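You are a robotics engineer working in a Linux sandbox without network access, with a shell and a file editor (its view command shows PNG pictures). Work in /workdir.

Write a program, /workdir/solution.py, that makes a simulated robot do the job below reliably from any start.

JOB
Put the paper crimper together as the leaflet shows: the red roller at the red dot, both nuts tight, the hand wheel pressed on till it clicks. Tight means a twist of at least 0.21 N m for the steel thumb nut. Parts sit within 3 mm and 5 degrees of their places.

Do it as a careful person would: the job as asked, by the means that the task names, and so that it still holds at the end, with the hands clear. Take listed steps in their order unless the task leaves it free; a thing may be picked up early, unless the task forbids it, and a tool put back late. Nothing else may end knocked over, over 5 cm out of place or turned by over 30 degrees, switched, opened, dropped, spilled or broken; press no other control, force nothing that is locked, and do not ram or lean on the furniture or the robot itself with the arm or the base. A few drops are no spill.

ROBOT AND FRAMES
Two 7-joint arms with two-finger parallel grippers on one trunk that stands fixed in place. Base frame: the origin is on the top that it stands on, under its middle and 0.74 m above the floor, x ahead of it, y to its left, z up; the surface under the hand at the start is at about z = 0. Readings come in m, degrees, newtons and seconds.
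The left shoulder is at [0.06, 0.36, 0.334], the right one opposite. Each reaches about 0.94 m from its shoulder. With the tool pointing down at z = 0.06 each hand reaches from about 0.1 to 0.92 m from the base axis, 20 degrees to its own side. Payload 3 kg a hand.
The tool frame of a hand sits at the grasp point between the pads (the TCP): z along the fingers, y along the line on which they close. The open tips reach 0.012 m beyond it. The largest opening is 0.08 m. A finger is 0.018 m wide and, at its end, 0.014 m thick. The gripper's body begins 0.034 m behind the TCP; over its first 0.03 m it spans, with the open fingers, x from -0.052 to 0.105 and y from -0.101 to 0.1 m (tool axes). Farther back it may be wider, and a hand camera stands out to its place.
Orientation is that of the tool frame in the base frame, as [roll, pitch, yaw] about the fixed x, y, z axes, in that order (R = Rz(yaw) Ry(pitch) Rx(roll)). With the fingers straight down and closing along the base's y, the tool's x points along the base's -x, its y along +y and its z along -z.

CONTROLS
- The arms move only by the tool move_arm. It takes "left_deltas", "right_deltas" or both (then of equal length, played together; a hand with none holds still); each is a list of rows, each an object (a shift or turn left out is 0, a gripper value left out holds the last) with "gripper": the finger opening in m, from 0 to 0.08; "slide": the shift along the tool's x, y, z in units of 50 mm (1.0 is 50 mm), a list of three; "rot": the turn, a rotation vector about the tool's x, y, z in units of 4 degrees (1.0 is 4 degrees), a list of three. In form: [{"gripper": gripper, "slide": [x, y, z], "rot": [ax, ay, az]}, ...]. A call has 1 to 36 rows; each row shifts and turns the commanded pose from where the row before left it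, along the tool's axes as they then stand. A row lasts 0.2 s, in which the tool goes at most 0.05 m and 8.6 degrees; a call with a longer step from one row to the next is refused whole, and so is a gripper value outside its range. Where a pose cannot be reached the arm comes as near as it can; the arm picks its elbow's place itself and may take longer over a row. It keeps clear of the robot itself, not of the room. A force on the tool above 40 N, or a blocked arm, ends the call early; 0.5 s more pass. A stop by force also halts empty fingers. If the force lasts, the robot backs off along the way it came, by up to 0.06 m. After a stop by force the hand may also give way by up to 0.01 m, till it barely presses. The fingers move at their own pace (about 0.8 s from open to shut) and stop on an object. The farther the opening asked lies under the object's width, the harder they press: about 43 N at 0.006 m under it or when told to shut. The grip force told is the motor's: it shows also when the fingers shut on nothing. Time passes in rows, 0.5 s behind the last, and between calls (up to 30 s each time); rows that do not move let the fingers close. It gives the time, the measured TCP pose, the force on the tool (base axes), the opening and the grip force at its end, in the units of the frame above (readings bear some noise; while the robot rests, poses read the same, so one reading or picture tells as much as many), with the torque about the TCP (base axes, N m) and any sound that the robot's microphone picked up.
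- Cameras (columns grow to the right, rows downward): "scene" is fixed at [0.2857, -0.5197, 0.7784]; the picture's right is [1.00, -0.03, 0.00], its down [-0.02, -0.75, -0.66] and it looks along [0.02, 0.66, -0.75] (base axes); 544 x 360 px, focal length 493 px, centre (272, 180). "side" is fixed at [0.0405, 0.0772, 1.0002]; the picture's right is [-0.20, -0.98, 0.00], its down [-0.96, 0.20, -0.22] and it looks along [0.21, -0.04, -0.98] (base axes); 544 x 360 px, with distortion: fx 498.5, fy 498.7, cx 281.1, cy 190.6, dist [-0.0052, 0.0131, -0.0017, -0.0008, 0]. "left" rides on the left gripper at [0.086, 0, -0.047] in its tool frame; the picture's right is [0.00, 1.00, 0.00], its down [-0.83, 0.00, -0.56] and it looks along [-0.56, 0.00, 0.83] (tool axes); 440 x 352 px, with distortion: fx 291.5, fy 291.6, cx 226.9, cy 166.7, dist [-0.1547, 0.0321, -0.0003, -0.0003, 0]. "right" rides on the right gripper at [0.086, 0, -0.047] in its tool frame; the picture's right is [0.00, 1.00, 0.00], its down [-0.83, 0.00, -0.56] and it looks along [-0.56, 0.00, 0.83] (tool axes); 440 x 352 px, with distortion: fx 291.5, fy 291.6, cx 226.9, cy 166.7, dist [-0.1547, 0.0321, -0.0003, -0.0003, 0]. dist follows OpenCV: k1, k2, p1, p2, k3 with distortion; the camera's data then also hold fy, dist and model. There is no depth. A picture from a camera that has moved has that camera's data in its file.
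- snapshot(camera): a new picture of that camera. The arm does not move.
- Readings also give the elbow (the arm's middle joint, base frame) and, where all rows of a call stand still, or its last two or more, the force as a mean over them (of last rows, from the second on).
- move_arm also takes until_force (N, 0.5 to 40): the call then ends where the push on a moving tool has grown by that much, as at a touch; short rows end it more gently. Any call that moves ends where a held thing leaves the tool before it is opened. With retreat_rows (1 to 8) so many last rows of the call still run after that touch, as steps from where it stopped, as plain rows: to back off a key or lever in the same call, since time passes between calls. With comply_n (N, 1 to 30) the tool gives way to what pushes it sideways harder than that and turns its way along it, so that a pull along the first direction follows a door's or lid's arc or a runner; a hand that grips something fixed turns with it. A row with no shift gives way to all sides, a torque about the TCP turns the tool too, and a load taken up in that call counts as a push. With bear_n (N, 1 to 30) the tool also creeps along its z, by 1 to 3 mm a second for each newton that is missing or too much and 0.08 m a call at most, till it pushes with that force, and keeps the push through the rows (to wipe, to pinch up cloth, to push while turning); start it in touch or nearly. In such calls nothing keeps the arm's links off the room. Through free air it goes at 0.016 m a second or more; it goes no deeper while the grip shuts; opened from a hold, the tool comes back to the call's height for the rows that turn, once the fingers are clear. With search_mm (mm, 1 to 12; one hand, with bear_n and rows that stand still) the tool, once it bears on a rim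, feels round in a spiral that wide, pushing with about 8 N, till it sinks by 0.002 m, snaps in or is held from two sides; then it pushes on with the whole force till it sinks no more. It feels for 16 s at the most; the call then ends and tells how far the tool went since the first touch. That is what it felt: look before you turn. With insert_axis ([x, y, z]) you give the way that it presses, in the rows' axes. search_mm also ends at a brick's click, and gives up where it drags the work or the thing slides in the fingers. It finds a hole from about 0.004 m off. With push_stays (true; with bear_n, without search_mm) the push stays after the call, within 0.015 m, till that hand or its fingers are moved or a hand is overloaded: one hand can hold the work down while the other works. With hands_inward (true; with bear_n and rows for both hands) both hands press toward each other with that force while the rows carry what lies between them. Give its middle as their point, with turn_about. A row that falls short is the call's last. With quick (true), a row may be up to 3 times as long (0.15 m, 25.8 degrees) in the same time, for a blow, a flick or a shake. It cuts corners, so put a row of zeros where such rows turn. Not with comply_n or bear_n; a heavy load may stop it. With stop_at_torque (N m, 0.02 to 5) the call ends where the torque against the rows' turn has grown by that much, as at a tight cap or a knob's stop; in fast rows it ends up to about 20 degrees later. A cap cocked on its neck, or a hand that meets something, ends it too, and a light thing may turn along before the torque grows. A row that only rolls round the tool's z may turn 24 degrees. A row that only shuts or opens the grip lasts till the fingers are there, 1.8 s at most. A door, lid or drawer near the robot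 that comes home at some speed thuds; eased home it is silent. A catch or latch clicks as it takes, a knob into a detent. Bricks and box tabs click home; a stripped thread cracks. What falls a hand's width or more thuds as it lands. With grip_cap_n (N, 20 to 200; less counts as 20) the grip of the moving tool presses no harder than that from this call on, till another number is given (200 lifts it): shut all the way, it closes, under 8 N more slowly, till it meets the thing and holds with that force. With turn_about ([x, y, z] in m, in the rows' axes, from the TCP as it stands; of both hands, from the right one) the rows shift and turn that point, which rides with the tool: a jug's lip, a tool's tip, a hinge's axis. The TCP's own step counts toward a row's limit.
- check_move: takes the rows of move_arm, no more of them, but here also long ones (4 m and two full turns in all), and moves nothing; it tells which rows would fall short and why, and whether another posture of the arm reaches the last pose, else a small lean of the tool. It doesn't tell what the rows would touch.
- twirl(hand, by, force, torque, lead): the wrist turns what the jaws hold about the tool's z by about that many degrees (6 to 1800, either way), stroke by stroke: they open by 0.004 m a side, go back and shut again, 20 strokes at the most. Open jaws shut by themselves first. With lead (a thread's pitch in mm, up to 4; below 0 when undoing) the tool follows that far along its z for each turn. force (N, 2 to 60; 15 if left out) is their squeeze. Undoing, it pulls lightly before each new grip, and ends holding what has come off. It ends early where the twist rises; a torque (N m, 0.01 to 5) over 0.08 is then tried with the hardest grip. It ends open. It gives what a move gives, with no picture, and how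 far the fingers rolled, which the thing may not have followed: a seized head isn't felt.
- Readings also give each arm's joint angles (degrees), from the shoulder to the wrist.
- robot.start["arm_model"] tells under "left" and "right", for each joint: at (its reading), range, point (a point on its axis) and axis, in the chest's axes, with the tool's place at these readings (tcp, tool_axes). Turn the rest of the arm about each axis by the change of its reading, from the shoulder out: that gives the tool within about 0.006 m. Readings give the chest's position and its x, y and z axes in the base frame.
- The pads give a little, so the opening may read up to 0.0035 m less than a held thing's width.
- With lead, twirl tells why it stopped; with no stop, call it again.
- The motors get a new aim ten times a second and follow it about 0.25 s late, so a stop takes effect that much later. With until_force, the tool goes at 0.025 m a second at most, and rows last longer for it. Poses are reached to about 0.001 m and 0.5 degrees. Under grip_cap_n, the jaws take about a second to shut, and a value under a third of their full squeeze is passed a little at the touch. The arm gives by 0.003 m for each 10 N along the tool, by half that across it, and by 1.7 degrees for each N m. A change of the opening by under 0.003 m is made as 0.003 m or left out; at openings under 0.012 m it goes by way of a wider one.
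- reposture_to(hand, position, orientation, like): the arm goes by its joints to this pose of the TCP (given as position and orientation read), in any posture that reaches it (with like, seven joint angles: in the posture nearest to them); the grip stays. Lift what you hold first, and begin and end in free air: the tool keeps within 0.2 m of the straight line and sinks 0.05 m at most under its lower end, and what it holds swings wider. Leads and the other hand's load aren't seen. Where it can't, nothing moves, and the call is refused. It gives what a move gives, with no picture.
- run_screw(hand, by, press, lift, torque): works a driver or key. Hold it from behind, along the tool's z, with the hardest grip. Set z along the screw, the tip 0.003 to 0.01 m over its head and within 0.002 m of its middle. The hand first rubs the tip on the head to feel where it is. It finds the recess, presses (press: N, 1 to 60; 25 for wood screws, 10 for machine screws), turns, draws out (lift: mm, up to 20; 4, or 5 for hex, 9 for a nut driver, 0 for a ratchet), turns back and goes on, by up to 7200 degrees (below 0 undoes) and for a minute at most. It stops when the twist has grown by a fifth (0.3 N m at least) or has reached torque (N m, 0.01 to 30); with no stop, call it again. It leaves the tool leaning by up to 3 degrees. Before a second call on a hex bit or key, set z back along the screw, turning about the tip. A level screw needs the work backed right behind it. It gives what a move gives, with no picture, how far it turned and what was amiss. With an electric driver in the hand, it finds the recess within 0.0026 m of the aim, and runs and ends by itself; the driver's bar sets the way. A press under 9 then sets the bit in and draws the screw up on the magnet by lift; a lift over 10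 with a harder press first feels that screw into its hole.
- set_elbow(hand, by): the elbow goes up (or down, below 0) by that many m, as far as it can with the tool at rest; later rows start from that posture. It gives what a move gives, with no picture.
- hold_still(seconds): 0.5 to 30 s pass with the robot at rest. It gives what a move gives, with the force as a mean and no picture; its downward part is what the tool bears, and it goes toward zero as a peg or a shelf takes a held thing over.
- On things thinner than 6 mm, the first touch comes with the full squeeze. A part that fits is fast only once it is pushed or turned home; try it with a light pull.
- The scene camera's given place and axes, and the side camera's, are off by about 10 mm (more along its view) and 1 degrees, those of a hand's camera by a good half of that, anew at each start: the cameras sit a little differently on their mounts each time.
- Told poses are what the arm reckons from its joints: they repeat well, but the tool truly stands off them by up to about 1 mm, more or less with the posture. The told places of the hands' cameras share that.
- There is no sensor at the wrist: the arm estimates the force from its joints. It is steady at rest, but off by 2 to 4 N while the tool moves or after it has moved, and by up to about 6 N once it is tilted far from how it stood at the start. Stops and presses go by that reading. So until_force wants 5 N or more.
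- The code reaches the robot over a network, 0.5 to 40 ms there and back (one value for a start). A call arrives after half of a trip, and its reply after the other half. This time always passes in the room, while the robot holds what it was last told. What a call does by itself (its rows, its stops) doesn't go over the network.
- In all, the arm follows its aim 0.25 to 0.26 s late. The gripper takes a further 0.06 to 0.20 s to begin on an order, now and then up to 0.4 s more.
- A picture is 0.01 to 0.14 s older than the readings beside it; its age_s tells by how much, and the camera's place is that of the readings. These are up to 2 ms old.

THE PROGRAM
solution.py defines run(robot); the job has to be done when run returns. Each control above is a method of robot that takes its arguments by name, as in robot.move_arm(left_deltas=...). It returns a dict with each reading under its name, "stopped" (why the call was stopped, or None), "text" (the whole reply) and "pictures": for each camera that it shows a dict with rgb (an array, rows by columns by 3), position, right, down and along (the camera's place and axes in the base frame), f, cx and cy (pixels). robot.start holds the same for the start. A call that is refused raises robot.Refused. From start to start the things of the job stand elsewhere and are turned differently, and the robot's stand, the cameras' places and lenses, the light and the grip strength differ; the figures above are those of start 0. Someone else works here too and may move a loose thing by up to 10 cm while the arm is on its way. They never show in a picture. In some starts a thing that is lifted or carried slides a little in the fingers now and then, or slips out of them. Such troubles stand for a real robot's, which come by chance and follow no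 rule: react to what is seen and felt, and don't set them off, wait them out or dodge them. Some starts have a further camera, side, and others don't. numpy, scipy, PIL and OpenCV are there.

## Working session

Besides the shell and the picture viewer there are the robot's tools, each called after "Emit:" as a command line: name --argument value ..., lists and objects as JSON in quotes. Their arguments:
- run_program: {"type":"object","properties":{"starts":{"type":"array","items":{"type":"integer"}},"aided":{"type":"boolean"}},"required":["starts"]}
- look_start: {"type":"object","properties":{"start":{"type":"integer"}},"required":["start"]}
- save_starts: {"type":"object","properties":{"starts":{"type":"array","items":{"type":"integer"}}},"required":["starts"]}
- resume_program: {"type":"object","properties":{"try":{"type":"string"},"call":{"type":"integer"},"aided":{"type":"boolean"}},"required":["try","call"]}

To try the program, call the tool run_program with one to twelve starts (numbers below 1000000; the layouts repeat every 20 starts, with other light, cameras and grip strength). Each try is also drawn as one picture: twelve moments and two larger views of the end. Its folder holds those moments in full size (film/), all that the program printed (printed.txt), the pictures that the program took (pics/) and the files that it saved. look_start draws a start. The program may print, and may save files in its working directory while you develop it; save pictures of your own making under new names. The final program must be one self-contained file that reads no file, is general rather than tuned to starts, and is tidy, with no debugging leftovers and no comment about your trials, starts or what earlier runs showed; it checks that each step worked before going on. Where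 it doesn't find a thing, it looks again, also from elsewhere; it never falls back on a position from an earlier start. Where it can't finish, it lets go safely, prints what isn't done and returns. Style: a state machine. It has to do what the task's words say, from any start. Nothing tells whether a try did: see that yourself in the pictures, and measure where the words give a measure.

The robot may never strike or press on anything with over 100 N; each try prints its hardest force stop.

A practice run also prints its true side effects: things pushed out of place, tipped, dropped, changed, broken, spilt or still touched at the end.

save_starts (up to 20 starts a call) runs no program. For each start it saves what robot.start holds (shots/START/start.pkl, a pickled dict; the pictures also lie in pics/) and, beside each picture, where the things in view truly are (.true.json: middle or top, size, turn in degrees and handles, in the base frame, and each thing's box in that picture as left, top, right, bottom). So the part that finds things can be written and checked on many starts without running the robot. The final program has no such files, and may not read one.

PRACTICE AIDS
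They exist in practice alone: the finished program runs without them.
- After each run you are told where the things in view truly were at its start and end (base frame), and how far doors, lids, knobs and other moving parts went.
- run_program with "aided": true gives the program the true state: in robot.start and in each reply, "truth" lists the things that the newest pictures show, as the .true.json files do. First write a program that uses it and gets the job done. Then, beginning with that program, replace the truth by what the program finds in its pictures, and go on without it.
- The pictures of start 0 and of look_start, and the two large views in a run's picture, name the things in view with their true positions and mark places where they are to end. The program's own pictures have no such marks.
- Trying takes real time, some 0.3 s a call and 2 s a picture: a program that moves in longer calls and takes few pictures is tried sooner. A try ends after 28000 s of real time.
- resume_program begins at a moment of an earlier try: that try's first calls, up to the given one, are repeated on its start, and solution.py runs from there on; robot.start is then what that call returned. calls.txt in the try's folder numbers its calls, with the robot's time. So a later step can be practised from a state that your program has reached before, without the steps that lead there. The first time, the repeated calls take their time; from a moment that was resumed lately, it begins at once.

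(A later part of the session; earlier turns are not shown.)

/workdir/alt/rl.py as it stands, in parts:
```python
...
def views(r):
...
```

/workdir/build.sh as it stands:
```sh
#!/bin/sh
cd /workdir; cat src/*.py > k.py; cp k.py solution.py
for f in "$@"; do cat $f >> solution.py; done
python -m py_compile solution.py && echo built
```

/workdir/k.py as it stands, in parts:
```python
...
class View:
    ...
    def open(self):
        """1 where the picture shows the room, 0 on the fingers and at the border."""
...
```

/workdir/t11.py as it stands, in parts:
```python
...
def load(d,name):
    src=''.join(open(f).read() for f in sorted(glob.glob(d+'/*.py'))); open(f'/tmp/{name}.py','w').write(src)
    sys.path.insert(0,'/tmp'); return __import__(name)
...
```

Emit:
run_program --starts '[123,22,58,59,103,14,1,18]' --aided true

```text
start 123: the program ran to its end; ended at 233 s after 140 calls; force stops 0; side effects: none; picture: runs/065_start123/film.png
truly, at the start (base frame, m): brass bush middle [0.275, 0.255, 0.008], turned -58.0 degrees; brass bush middle [0.472, 0.151, 0.008], turned 93.0 degrees; spacer sleeve middle [0.491, 0.42, 0.066], turned -98.0 degrees; idle roller middle [0.428, 0.267, 0.055], turned 3.0 degrees; brass bush middle [0.414, 0.144, 0.026], turned 54.0 degrees; brass bush middle [0.439, 0.189, 0.026], turned -82.0 degrees; spacer sleeve middle [0.491, -0.101, 0.066], turned -82.0 degrees; drive roller middle [0.472, 0.082, 0.062], turned -95.0 degrees; bearing plate middle [0.227, 0.289, 0.005], turned 80.0 degrees; steel thumb nut middle [0.349, 0.387, 0.009], turned -178.0 degrees; steel thumb nut middle [0.251, -0.007, 0.009], turned -79.0 degrees; hand wheel middle [0.499, 0.253, 0.014], turned -10.0 degrees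; paper crimper leaflet middle [0.646, 0.189, 0.133], turned -89.0 degrees; parts block middle [0.456, -0.075, 0.022], turned -82.0 degrees; brass thumb nut middle [0.508, -0.23, 0.009], turned 90.0 degrees; parts block middle [0.456, 0.394, 0.022], turned -98.0 degrees
truly, at the end (base frame, m): brass bush middle [0.275, 0.255, 0.008], turned -58.0 degrees; brass bush middle [0.472, 0.151, 0.008], turned 93.0 degrees; spacer sleeve middle [0.491, 0.42, 0.066], turned -98.0 degrees; idle roller middle [0.409, 0.191, 0.062], turned 63.0 degrees; brass bush middle [0.408, 0.159, 0.019], turned 13.0 degrees; brass bush middle [0.408, 0.191, 0.019], turned -113.0 degrees; spacer sleeve middle [0.491, -0.101, 0.066], turned -82.0 degrees; drive roller middle [0.407, 0.16, 0.069], turned -97.0 degrees; bearing plate middle [0.227, 0.289, 0.005], turned 80.0 degrees; steel thumb nut middle [0.349, 0.387, 0.009], turned -178.0 degrees; steel thumb nut middle [0.251, -0.007, 0.009], turned -79.0 degrees; hand wheel middle [0.499, 0.253, 0.014], turned -10.0 degrees; paper crimper leaflet middle [0.646, 0.189, 0.133], turned -89.0 degrees; parts block middle [0.456, 0.394, 0.022], turned -98.0 degrees; parts block middle [0.456, -0.075, 0.022], turned -82.0 degrees; heart tile middle [0.378, -0.183, 0.013], turned -86.0 degrees
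lower bush: in place
lower bush: in place
red roller: in place
idle roller: in place

start 22: the program ran to its end; ended at 260 s after 139 calls; force stops 0; side effects: none; picture: runs/065_start22/film.png
truly, at the start (base frame, m): brass bush middle [0.294, 0.239, 0.008], turned -37.0 degrees; brass bush middle [0.311, 0.343, 0.008], turned -34.0 degrees; spacer sleeve middle [0.463, 0.335, 0.066], turned -73.0 degrees; idle roller middle [0.481, 0.276, 0.061], turned -73.0 degrees; brass bush middle [0.558, -0.193, 0.008], turned 5.0 degrees; brass bush middle [0.41, 0.109, 0.026], turned -33.0 degrees; spacer sleeve middle [0.476, -0.163, 0.066], turned -102.0 degrees; drive roller middle [0.489, -0.103, 0.068], turned -102.0 degrees; bearing plate middle [0.169, -0.02, 0.005], turned -156.0 degrees; steel thumb nut middle [0.472, 0.154, 0.009], turned -165.0 degrees; steel thumb nut middle [0.303, -0.048, 0.009], turned 103.0 degrees; hand wheel middle [0.494, 0.029, 0.014], turned 113.0 degrees; paper crimper leaflet middle [0.642, 0.076, 0.133], turned -90.0 degrees; parts block middle [0.443, 0.296, 0.022], turned -73.0 degrees; parts block middle [0.452, -0.127, 0.022], turned -102.0 degrees; heart tile middle [0.378, -0.283, 0.013], turned -86.0 degrees
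truly, at the end (base frame, m): brass bush middle [0.294, 0.239, 0.008], turned -37.0 degrees; brass bush middle [0.409, 0.091, 0.019], turned -166.0 degrees; spacer sleeve middle [0.463, 0.335, 0.066], turned -73.0 degrees; idle roller middle [0.409, 0.091, 0.062], turned -4.0 degrees; brass bush middle [0.558, -0.193, 0.008], turned 5.0 degrees; brass bush middle [0.408, 0.059, 0.019], turned 89.0 degrees; spacer sleeve middle [0.476, -0.163, 0.066], turned -102.0 degrees; drive roller middle [0.407, 0.059, 0.069], turned -101.0 degrees; bearing plate middle [0.169, -0.02, 0.005], turned -156.0 degrees; steel thumb nut middle [0.472, 0.154, 0.009], turned -165.0 degrees; steel thumb nut middle [0.303, -0.048, 0.009], turned 103.0 degrees; hand wheel middle [0.494, 0.029, 0.014], turned 113.0 degrees; paper crimper leaflet middle [0.642, 0.076, 0.133], turned -90.0 degrees; parts block middle [0.443, 0.296, 0.022], turned -73.0 degrees; parts block middle [0.452, -0.127, 0.022], turned -102.0 degrees; heart tile middle [0.378, -0.283, 0.013], turned -86.0 degrees
lower bush: in place
lower bush: in place
red roller: in place
idle roller: in place

start 58: the program ran to its end; ended at 236 s after 130 calls; force stops 0; side effects: none; picture: runs/065_start58/film.png
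truly, at the start (base frame, m): brass bush middle [0.289, 0.275, 0.008], turned -116.0 degrees; brass bush middle [0.497, 0.214, 0.008], turned 10.0 degrees; spacer sleeve middle [0.483, 0.342, 0.066], turned -87.0 degrees; idle roller middle [0.414, 0.206, 0.055], turned 110.0 degrees; brass bush middle [0.365, 0.02, 0.008], turned -20.0 degrees; brass bush middle [0.382, -0.036, 0.008], turned 86.0 degrees; spacer sleeve middle [0.471, -0.19, 0.066], turned -99.0 degrees; drive roller middle [0.44, -0.014, 0.062], turned -60.0 degrees; bearing plate middle [0.281, 0.125, 0.005], turned -76.0 degrees; steel thumb nut middle [0.344, 0.249, 0.009], turned -143.0 degrees; steel thumb nut middle [0.337, -0.056, 0.009], turned 22.0 degrees; hand wheel middle [0.48, 0.077, 0.014], turned -93.0 degrees; paper crimper leaflet middle [0.643, 0.111, 0.133], turned -88.0 degrees; parts block middle [0.445, -0.155, 0.022], turned -99.0 degrees; parts block middle [0.454, 0.31, 0.022], turned -87.0 degrees; heart tile middle [0.378, -0.283, 0.013], turned -86.0 degrees
truly, at the end (base frame, m): brass bush middle [0.408, 0.091, 0.019], turned 104.0 degrees; brass bush middle [0.497, 0.214, 0.008], turned 10.0 degrees; spacer sleeve middle [0.483, 0.342, 0.066], turned -87.0 degrees; idle roller middle [0.409, 0.091, 0.062], turned 180.0 degrees; brass bush middle [0.408, 0.059, 0.019], turned -160.0 degrees; brass bush middle [0.382, -0.036, 0.008], turned 86.0 degrees; spacer sleeve middle [0.471, -0.19, 0.066], turned -99.0 degrees; drive roller middle [0.408, 0.058, 0.069], turned -57.0 degrees; bearing plate middle [0.281, 0.125, 0.005], turned -76.0 degrees; steel thumb nut middle [0.344, 0.249, 0.009], turned -143.0 degrees; steel thumb nut middle [0.337, -0.056,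 0.009], turned 22.0 degrees; hand wheel middle [0.48, 0.077, 0.014], turned -93.0 degrees; paper crimper leaflet middle [0.643, 0.111, 0.133], turned -88.0 degrees; parts block middle [0.454, 0.31, 0.022], turned -87.0 degrees; parts block middle [0.445, -0.155, 0.022], turned -99.0 degrees; heart tile middle [0.378, -0.283, 0.013], turned -86.0 degrees
lower bush: in place
lower bush: in place
red roller: in place
idle roller: in place

start 59: the program ran to its end; ended at 365 s after 180 calls; force stops 0; side effects: none; picture: runs/065_start59/film.png
truly, at the start (base frame, m): brass bush middle [0.343, 0.305, 0.008], turned 116.0 degrees; brass bush middle [0.49, 0.234, 0.008], turned -4.0 degrees; spacer sleeve middle [0.486, 0.368, 0.066], turned -92.0 degrees; idle roller middle [0.458, 0.155, 0.055], turned 126.0 degrees; brass bush middle [0.356, 0.079, 0.008], turned 156.0 degrees; brass bush middle [0.31, 0.21, 0.008], turned -175.0 degrees; spacer sleeve middle [0.473, -0.107, 0.066], turned -94.0 degrees; drive roller middle [0.317, -0.023, 0.015], turned -94.0 degrees; bearing plate middle [0.247, 0.086, 0.005], turned -95.0 degrees; steel thumb nut middle [0.293, 0.256, 0.009], turned -106.0 degrees; steel thumb nut middle [0.26, -0.083, 0.009], turned 52.0 degrees; hand wheel middle [0.486, 0.031, 0.014], turned 77.0 degrees; paper crimper leaflet middle [0.639, 0.09, 0.133], turned -88.0 degrees; parts block middle [0.444, -0.074, 0.022], turned -94.0 degrees; parts block middle [0.454, 0.338, 0.022], turned -92.0 degrees; brass thumb nut middle [0.508, -0.28, 0.009], turned 90.0 degrees
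truly, at the end (base frame, m): brass bush middle [0.408, 0.141, 0.019], turned -44.0 degrees; brass bush middle [0.49, 0.234, 0.008], turned -4.0 degrees; spacer sleeve middle [0.486, 0.368, 0.066], turned -92.0 degrees; idle roller middle [0.408, 0.142, 0.062], turned -164.0 degrees; brass bush middle [0.523, 0.3, 0.008], turned -111.0 degrees; brass bush middle [0.408, 0.11, 0.019], turned -123.0 degrees; spacer sleeve middle [0.473, -0.107, 0.066], turned -94.0 degrees; drive roller middle [0.408, 0.11, 0.069], turned 73.0 degrees; bearing plate middle [0.247, 0.086, 0.005], turned -95.0 degrees; steel thumb nut middle [0.293, 0.256, 0.009], turned -106.0 degrees; steel thumb nut middle [0.26, -0.083, 0.009], turned 52.0 degrees; hand wheel middle [0.486, 0.031, 0.014], turned 77.0 degrees; paper crimper leaflet middle [0.639, 0.09, 0.133], turned -88.0 degrees; parts block middle [0.454, 0.338, 0.022], turned -92.0 degrees; parts block middle [0.444, -0.074, 0.022], turned -94.0 degrees; heart tile middle [0.378, -0.233, 0.013], turned -86.0 degrees
carry: the right arm was stopped on its way (stopped (right hand): the held thing left the tool; the commanded pose is now the measured one)
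lower bush: in place
lower bush: in place
red roller: in place
idle roller: in place

start 103: the program ran to its end; ended at 228 s after 136 calls; force stops 0; side effects: none; picture: runs/065_start103/film.png
truly, at the start (base frame, m): brass bush middle [0.275, 0.255, 0.008], turned -58.0 degrees; brass bush middle [0.472, 0.151, 0.008], turned 93.0 degrees; spacer sleeve middle [0.491, 0.42, 0.066], turned -98.0 degrees; idle roller middle [0.428, 0.267, 0.055], turned 3.0 degrees; brass bush middle [0.414, 0.144, 0.026], turned 54.0 degrees; brass bush middle [0.439, 0.189, 0.026], turned -82.0 degrees; spacer sleeve middle [0.491, -0.101, 0.066], turned -82.0 degrees; drive roller middle [0.472, 0.082, 0.062], turned -95.0 degrees; bearing plate middle [0.227, 0.289, 0.005], turned 80.0 degrees; steel thumb nut middle [0.349, 0.387, 0.009], turned -178.0 degrees; steel thumb nut middle [0.251, -0.007, 0.009], turned -79.0 degrees; hand wheel middle [0.499, 0.253, 0.014], turned -10.0 degrees; paper crimper leaflet middle [0.646, 0.189, 0.133], turned -89.0 degrees; parts block middle [0.456, 0.394, 0.022], turned -98.0 degrees; parts block middle [0.456, -0.075, 0.022], turned -82.0 degrees
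truly, at the end (base frame, m): brass bush middle [0.275, 0.255, 0.008], turned -58.0 degrees; brass bush middle [0.472, 0.151, 0.008], turned 93.0 degrees; spacer sleeve middle [0.491, 0.42, 0.066], turned -98.0 degrees; idle roller middle [0.408, 0.192, 0.062], turned 63.0 degrees; brass bush middle [0.408, 0.159, 0.019], turned 2.0 degrees; brass bush middle [0.408, 0.191, 0.019], turned -111.0 degrees; spacer sleeve middle [0.491, -0.101, 0.066], turned -82.0 degrees; drive roller middle [0.407, 0.159, 0.069], turned -96.0 degrees; bearing plate middle [0.227, 0.289, 0.005], turned 80.0 degrees; steel thumb nut middle [0.349, 0.387, 0.009], turned -178.0 degrees; steel thumb nut middle [0.251, -0.007, 0.009], turned -79.0 degrees; hand wheel middle [0.499, 0.253, 0.014], turned -10.0 degrees; paper crimper leaflet middle [0.646, 0.189, 0.133], turned -89.0 degrees; parts block middle [0.456, 0.394, 0.022], turned -98.0 degrees; parts block middle [0.456, -0.075, 0.022], turned -82.0 degrees; heart tile middle [0.378, -0.183, 0.013], turned -86.0 degrees
lower bush: in place
lower bush: in place
red roller: in place
idle roller: in place

start 14: the program ran to its end; ended at 548 s after 311 calls; force stops 0; side effects: none; picture: runs/065_start14/film.png
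truly, at the start (base frame, m): brass bush middle [0.349, 0.028, 0.008], turned -68.0 degrees; brass bush middle [0.377, 0.371, 0.008], turned -18.0 degrees; spacer sleeve middle [0.479, 0.316, 0.066], turned -90.0 degrees; idle roller middle [0.509, 0.147, 0.055], turned 12.0 degrees; brass bush middle [0.425, 0.052, 0.026], turned 97.0 degrees; brass bush middle [0.263, -0.054, 0.008], turned -56.0 degrees; spacer sleeve middle [0.485, -0.129, 0.066], turned -60.0 degrees; drive roller middle [0.494, 0.008, 0.062], turned 102.0 degrees; bearing plate middle [0.234, 0.1, 0.005], turned -141.0 degrees; steel thumb nut middle [0.282, 0.304, 0.009], turned 78.0 degrees; steel thumb nut middle [0.225, -0.07, 0.009], turned -57.0 degrees; hand wheel middle [0.494, 0.067, 0.014], turned 90.0 degrees; parts block middle [0.448, 0.285, 0.022], turned -90.0 degrees; paper crimper leaflet middle [0.642, 0.087, 0.133], turned -90.0 degrees; brass thumb nut middle [0.508, -0.33, 0.009], turned 90.0 degrees; parts block middle [0.443, -0.118, 0.022], turned -60.0 degrees
truly, at the end (base frame, m): brass bush middle [0.349, 0.028, 0.008], turned -68.0 degrees; brass bush middle [0.408, 0.091, 0.019], turned -127.0 degrees; spacer sleeve middle [0.478, 0.316, 0.066], turned -91.0 degrees; idle roller middle [0.408, 0.091, 0.062], turned -137.0 degrees; brass bush middle [0.408, 0.059, 0.019], turned 117.0 degrees; brass bush middle [0.263, -0.054, 0.008], turned -56.0 degrees; spacer sleeve middle [0.485, -0.129, 0.066], turned -60.0 degrees; drive roller middle [0.408, 0.058, 0.069], turned 101.0 degrees; bearing plate middle [0.234, 0.1, 0.005], turned -141.0 degrees; steel thumb nut middle [0.282, 0.304, 0.009], turned 78.0 degrees; steel thumb nut middle [0.225, -0.07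, 0.009], turned -57.0 degrees; hand wheel middle [0.494, 0.067, 0.014], turned 90.0 degrees; paper crimper leaflet middle [0.642, 0.087, 0.133], turned -90.0 degrees; parts block middle [0.446, 0.285, 0.022], turned -91.0 degrees; parts block middle [0.443, -0.118, 0.022], turned -60.0 degrees; heart tile middle [0.378, -0.283, 0.013], turned -86.0 degrees
lower bush: in place
lower bush: in place
insert: the red roller does not go in
red roller: in place
insert: the idle roller does not go in
idle roller: in place

start 1: the program ran to its end; ended at 298 s after 173 calls; force stops 0; side effects: none; picture: runs/065_start1/film.png
truly, at the start (base frame, m): brass bush middle [0.378, -0.003, 0.008], turned -138.0 degrees; brass bush middle [0.281, 0.294, 0.026], turned -114.0 degrees; spacer sleeve middle [0.429, 0.414, 0.066], turned -63.0 degrees; idle roller middle [0.353, 0.253, 0.055], turned -15.0 degrees; brass bush middle [0.313, 0.08, 0.008], turned 52.0 degrees; brass bush middle [0.466, 0.127, 0.008], turned 35.0 degrees; spacer sleeve middle [0.486, -0.125, 0.066], turned -91.0 degrees; drive roller middle [0.505, 0.08, 0.062], turned 88.0 degrees; bearing plate middle [0.18, -0.016, 0.005], turned -29.0 degrees; steel thumb nut middle [0.279, 0.287, 0.009], turned 23.0 degrees; steel thumb nut middle [0.341, -0.057, 0.009], turned 97.0 degrees; hand wheel middle [0.495, 0.191, 0.014], turned -9.0 degrees; parts block middle [0.415, 0.372, 0.022], turned -63.0 degrees; parts block middle [0.455, -0.094, 0.022], turned -91.0 degrees; paper crimper leaflet middle [0.642, 0.167, 0.133], turned -91.0 degrees; brass thumb nut middle [0.508, -0.28, 0.009], turned 90.0 degrees
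truly, at the end (base frame, m): brass bush middle [0.408, 0.141, 0.019], turned -62.0 degrees; brass bush middle [0.408, 0.11, 0.019], turned -25.0 degrees; spacer sleeve middle [0.429, 0.414, 0.066], turned -63.0 degrees; idle roller middle [0.407, 0.141, 0.062], turned 55.0 degrees; brass bush middle [0.313, 0.08, 0.008], turned 52.0 degrees; brass bush middle [0.507, 0.12, 0.008], turned 35.0 degrees; spacer sleeve middle [0.486, -0.125, 0.066], turned -91.0 degrees; drive roller middle [0.408, 0.11, 0.069], turned 88.0 degrees; bearing plate middle [0.18, -0.016, 0.005], turned -29.0 degrees; steel thumb nut middle [0.279, 0.287, 0.009], turned 23.0 degrees; steel thumb nut middle [0.341, -0.057, 0.009], turned 97.0 degrees; hand wheel middle [0.495, 0.191, 0.014], turned -9.0 degrees; paper crimper leaflet middle [0.642, 0.167, 0.133], turned -91.0 degrees; parts block middle [0.415, 0.372, 0.022], turned -63.0 degrees; parts block middle [0.455, -0.094, 0.022], turned -91.0 degrees; heart tile middle [0.378, -0.233, 0.013], turned -86.0 degrees
approach: the bush is no longer where it was
lower bush: in place
lower bush: in place
red roller: in place
idle roller: in place

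start 18: the program ran to its end; ended at 331 s after 178 calls; force stops 0; side effects: none; picture: runs/065_start18/film.png
truly, at the start (base frame, m): brass bush middle [0.289, 0.275, 0.008], turned -116.0 degrees; brass bush middle [0.497, 0.214, 0.008], turned 10.0 degrees; spacer sleeve middle [0.483, 0.342, 0.066], turned -87.0 degrees; idle roller middle [0.414, 0.206, 0.055], turned 110.0 degrees; brass bush middle [0.365, 0.02, 0.008], turned -20.0 degrees; brass bush middle [0.382, -0.036, 0.008], turned 86.0 degrees; spacer sleeve middle [0.471, -0.19, 0.066], turned -99.0 degrees; drive roller middle [0.44, -0.014, 0.062], turned -60.0 degrees; bearing plate middle [0.281, 0.126, 0.005], turned -76.0 degrees; steel thumb nut middle [0.344, 0.249, 0.009], turned -143.0 degrees; steel thumb nut middle [0.337, -0.056, 0.009], turned 22.0 degrees; hand wheel middle [0.48, 0.077, 0.014], turned -93.0 degrees; paper crimper leaflet middle [0.643, 0.111, 0.133], turned -88.0 degrees; parts block middle [0.445, -0.155, 0.022], turned -99.0 degrees; heart tile middle [0.378, -0.283, 0.013], turned -86.0 degrees; brass thumb nut middle [0.508, -0.33, 0.009], turned 90.0 degrees
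truly, at the end (base frame, m): brass bush middle [0.408, 0.091, 0.019], turned 105.0 degrees; brass bush middle [0.497, 0.214, 0.008], turned 10.0 degrees; spacer sleeve middle [0.483, 0.342, 0.066], turned -87.0 degrees; idle roller middle [0.408, 0.092, 0.062], turned 179.0 degrees; brass bush middle [0.408, 0.06, 0.019], turned -158.0 degrees; brass bush middle [0.382, -0.036, 0.008], turned 86.0 degrees; spacer sleeve middle [0.471, -0.19, 0.066], turned -99.0 degrees; drive roller middle [0.407, 0.06, 0.069], turned -60.0 degrees; bearing plate middle [0.281, 0.126, 0.005], turned -76.0 degrees; steel thumb nut middle [0.344, 0.249, 0.009], turned -143.0 degrees; steel thumb nut middle [0.337, -0.056, 0.009], turned 22.0 degrees; hand wheel middle [0.48, 0.077, 0.014], turned -93.0 degrees; paper crimper leaflet middle [0.643, 0.111, 0.133], turned -88.0 degrees; parts block middle [0.453, 0.31, 0.022], turned -87.0 degrees; parts block middle [0.445, -0.155, 0.022], turned -99.0 degrees; heart tile middle [0.378, -0.283, 0.013], turned -86.0 degrees
lower bush: in place
lower bush: in place
red roller: in place
idle roller: in place
```

```bash
cd /workdir && for s in 14; do echo == $s; sed 's/  */ /g' runs/065_start$s/log.txt | awk '/PLAN.*red roller/{f=1} f' | grep "INJ\|sag\|SETB\|PLAN\|'until_force': [76]\|over seat\|seating" | sed "s/ w7.*//" | cut -c1-150 | head -64; done; python - <<'E'
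import pickle,numpy as np
for s in (14,):
  V=pickle.load(open(f'runs/065_start{s}/views.pkl','rb')); last=None
  for v in V:
    if v['n']>80:
        t=[(x['name'][:5],tuple(np.round(np.array(x['centre'])*1e3).astype(int).tolist()),x.get('tilt')) for x in v['truth'] or [] if x['name'] in('idle roller','drive roller') or x['name']=='brass bush' and abs(x['centre'][0]-.408)<.01]
        if t!=last and len(t)>2: print(v['n'],v['tag'],t)
        last=t
E
for s in 123 22 58 59 103 1 18; do sed 's/  */ /g' runs/065_start$s/log.txt | awk '/INJECTED/{printf "%s ", $0; n=0; f=1} f&&/until_force.: 7} row/{n++} f&&/over seat/{print "touches",n; f=0}' | cut -d' ' -f3-; done
```

```text
== 14
[509s c76] PLAN 1s right red roller[494.2 8.2 62. ] t0 s0.68 -> ('red roller', -15.5) cost 0.2 hold [ 0. 0. 47.] | yaw-0 pit-0 o22 c0.0 | yaw-0 pit-0 
[519s c89] sag -1.5 [-0.4 0.5 0.1]
[521s c92] INJECTED error [ 2.9 -1.7 0. ]
[528s c96] move_ r [406.4 61.9 135.7]
[529s c97] sag 0.0 [-3.6 1.9 -0.1]
[532s c99] move_ r [405.7 64.4 135.6]
[534s c101] move_ r [406.3 59.3 135.5]
[536s c103] move_ r [403. 62.7 135.7]
[539s c105] move_ r [409.1 62.8 135.6]
[541s c107] move_ r [403.4 65.8 135.7]
[544s c109] move_ r [408.8 65.5 135.6]
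[544s c109] SETBACK the red roller does not go in
[553s c115] move_ r [414.6 255.4 114.8]
[572s c139] PLAN 1s right red roller[412.5 256.1 68. ] t0 s0.66 -> ('red roller', -15.5) cost 0.3 hold [ 0. 0. 47.] | yaw-0 pit-0 o22 c0.1 | yaw-0 pit
[582s c150] sag -1.0 [-0.5 0.5 0.4]
[592s c157] move_ r [409.3 60.5 116.7]
[592s c157] over seat [0.4 0.6 0.3]
[594s c160] seating 0.58 red roller[408.3 59.8 69. ] t0 s0.66 1
[595s c160] PLAN 1s right idle roller[509.4 147.1 55. ] t0 s0.53 -> ('idle roller', 15.5) cost 0.2 hold [ 0. 0. 49.] | yaw-0 pit-0 o22 c0.0 | yaw70 pi
[602s c173] sag -1.0 [-0.4 0. 0.2]
[605s c176] INJECTED error [2.8 0.6 0. ]
[609s c180] move_ r [406.5 95.8 201.8]
[610s c181] move_ r [405.6 95. 166.3]
[612s c182] move_ r [405.4 91.6 146.5]
[613s c183] move_ r [405.5 91.1 131.6]
[614s c184] sag 0.0 [-3.1 -0.8 -0.1]
[616s c186] move_ r [405.6 94.8 131.5]
[619s c188] move_ r [406.1 89.9 131.7]
[621s c190] move_ r [402.9 92.4 131.4]
[623s c192] move_ r [408.6 92.1 131.3]
[625s c194] move_ r [403.3 95.5 131.2]
[628s c196] move_ r [407.9 95.1 131.5]
[628s c196] SETBACK the idle roller does not go in
[635s c202] move_ r [415.7 257.7 130.3]
[637s c203] sag 0.0 [-5.5 2.6 0.2]
[639s c205] move_ r [414.9 260.1 130.3]
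[641s c207] move_ r [414.4 254.5 130.1]
[643s c209] move_ r [411.7 259.1 130.1]
[645s c211] move_ r [418. 257.5 130. ]
[647s c213] move_ r [412.2 261.2 130. ]
[649s c215] move_ r [417.5 261.3 130.4]
[684s c239] PLAN 2s right idle roller[476.4 234.7 41. ] t90 s0.55 -> table[ 431.7 -160. 61. ] t0 cost 4.6 hold [22. 0. 16.8] | yaw-17 pit-32 o44 c1.9 
[705s c255] PLAN 2s right idle roller[476.6 234.8 41. ] t90 s0.52 -> table[ 431.7 -160. 61. ] t0 cost 4.5 hold [22. 0. 16.8] | yaw-18 pit-32 o44 c1.8 
[714s c268] sag 0.0 [-1.3 0.1 -0.8]
[723s c274] move_ r [ 432.5 -161.2 88.7] w29.2 F [2.3, -0.2, 0.8] {'until_force': 6} row 18 (right hand): the force on the tool changed by as much as 
[732s c287] PLAN 0s right idle roller[ 431.6 -158.2 61. ] t0 s0.47 -> ('idle roller', 15.5) cost 0.2 hold [ 0. 0. 49.] | yaw-0 pit-0 o22 c0.0 | yaw70 
[739s c298] sag -1.0 [-0.2 0.5 0.4]
[744s c305] move_ r [408.9 96.1 201.3]
[745s c306] move_ r [408.5 95.4 166.4]
[746s c307] move_ r [408. 91.2 146.6]
[749s c308] move_ r [408.6 91.4 111.3]
[749s c308] over seat [ 0.1 -0.2 -0.2]
[751s c311] seating 0.53 idle roller[408.3 90.8 62. ] t0 s0.47 1
81 approach [('brass', (408, 91, 19), 0), ('idle ', (509, 147, 55), 0), ('brass', (408, 59, 19), 0), ('drive', (494, 8, 62), 0)]
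89 grasp [('brass', (408, 91, 19), 0), ('idle ', (509, 147, 55), 0), ('brass', (408, 59, 19), 0), ('drive', (494, 9, 86), 0)]
97 insert [('brass', (408, 91, 19), 0), ('idle ', (509, 147, 55), 0), ('brass', (408, 59, 19), 0), ('drive', (405, 62, 89), 0)]
123 survey [('brass', (408, 91, 19), 0), ('idle ', (509, 147, 55), 0), ('brass', (408, 59, 19), 0), ('drive', (412, 256, 68), 0)]
150 grasp [('brass', (408, 91, 19), 0), ('idle ', (509, 147, 55), 0), ('brass', (408, 59, 19), 0), ('drive', (412, 257, 92), 0)]
160 verify [('brass', (408, 91, 19), 0), ('idle ', (509, 147, 55), 0), ('brass', (408, 60, 19), 0), ('drive', (408, 60, 69), 0)]
173 grasp [('brass', (408, 91, 19), 0), ('idle ', (509, 147, 79), 0), ('brass', (408, 60, 19), 0), ('drive', (408, 60, 69), 0)]
184 insert [('brass', (408, 91, 19), 0), ('idle ', (405, 90, 82), 1), ('brass', (408, 60, 19), 0), ('drive', (408, 60, 69), 0)]
203 lay [('brass', (408, 91, 19), 0), ('idle ', (411, 258, 81), 4), ('brass', (408, 59, 19), 0), ('drive', (408, 58, 69), 0)]
223 survey [('brass', (408, 91, 19), 0), ('idle ', (476, 235, 41), 90), ('brass', (408, 59, 19), 0), ('drive', (408, 58, 69), 0)]
268 grasp [('brass', (408, 91, 19), 0), ('idle ', (476, 235, 64), 90), ('brass', (408, 59, 19), 0), ('drive', (408, 58, 69), 0)]
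281 inspect [('brass', (408, 91, 19), 0), ('idle ', (432, -158, 61), 0), ('brass', (408, 59, 19), 0), ('drive', (408, 58, 69), 0)]
298 grasp [('brass', (408, 91, 19), 0), ('idle ', (432, -158, 85), 0), ('brass', (408, 59, 19), 0), ('drive', (408, 58, 69), 0)]
311 verify [('brass', (408, 91, 19), 0), ('idle ', (408, 91, 62), 0), ('brass', (408, 59, 19), 0), ('drive', (408, 58, 69), 0)]
INJECTED error [3.1 1. 0. ] touches 5
INJECTED error [-1.7 -2.9 0. ] touches 1
INJECTED error [3.1 1.5 0. ] touches 5
INJECTED error [-1.4 -3. 0. ] touches 3
INJECTED error [0.9 2.7 0. ] touches 1
INJECTED error [-0.9 -2.9 0. ] touches 3
INJECTED error [ 1.2 -2.1 0. ] touches 1
INJECTED error [-0.1 -3. 0. ] touches 1
INJECTED error [2.1 1.7 0. ] touches 1
INJECTED error [-2.7 -0.1 0. ] touches 4
INJECTED error [-3.4 -0. 0. ] touches 4
INJECTED error [ 2.2 -1.4 0. ] touches 1
INJECTED error [ 2.6 -1.2 0. ] touches 1
INJECTED error [ 2.7 -2. 0. ] touches 5
```

```bash
cd /workdir && ./build.sh && python unused.py; awk 'length>120' solution.py; wc solution.py; grep -n "import\|open(" solution.py | head -30; python -c "import ast;ast.parse(open('solution.py').read())"
```

```text
built
  2543  15014 121080 solution.py
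3:import itertools
4:import math
5:from dataclasses import dataclass, replace
6:from functools import cache, cached_property, reduce
8:import cv2
9:import numpy as np
10:from scipy import ndimage
11:from scipy.spatial import cKDTree
12:from scipy.spatial.distance import cdist
13:from scipy.spatial.transform import Rotation
227:    def open(self):
```

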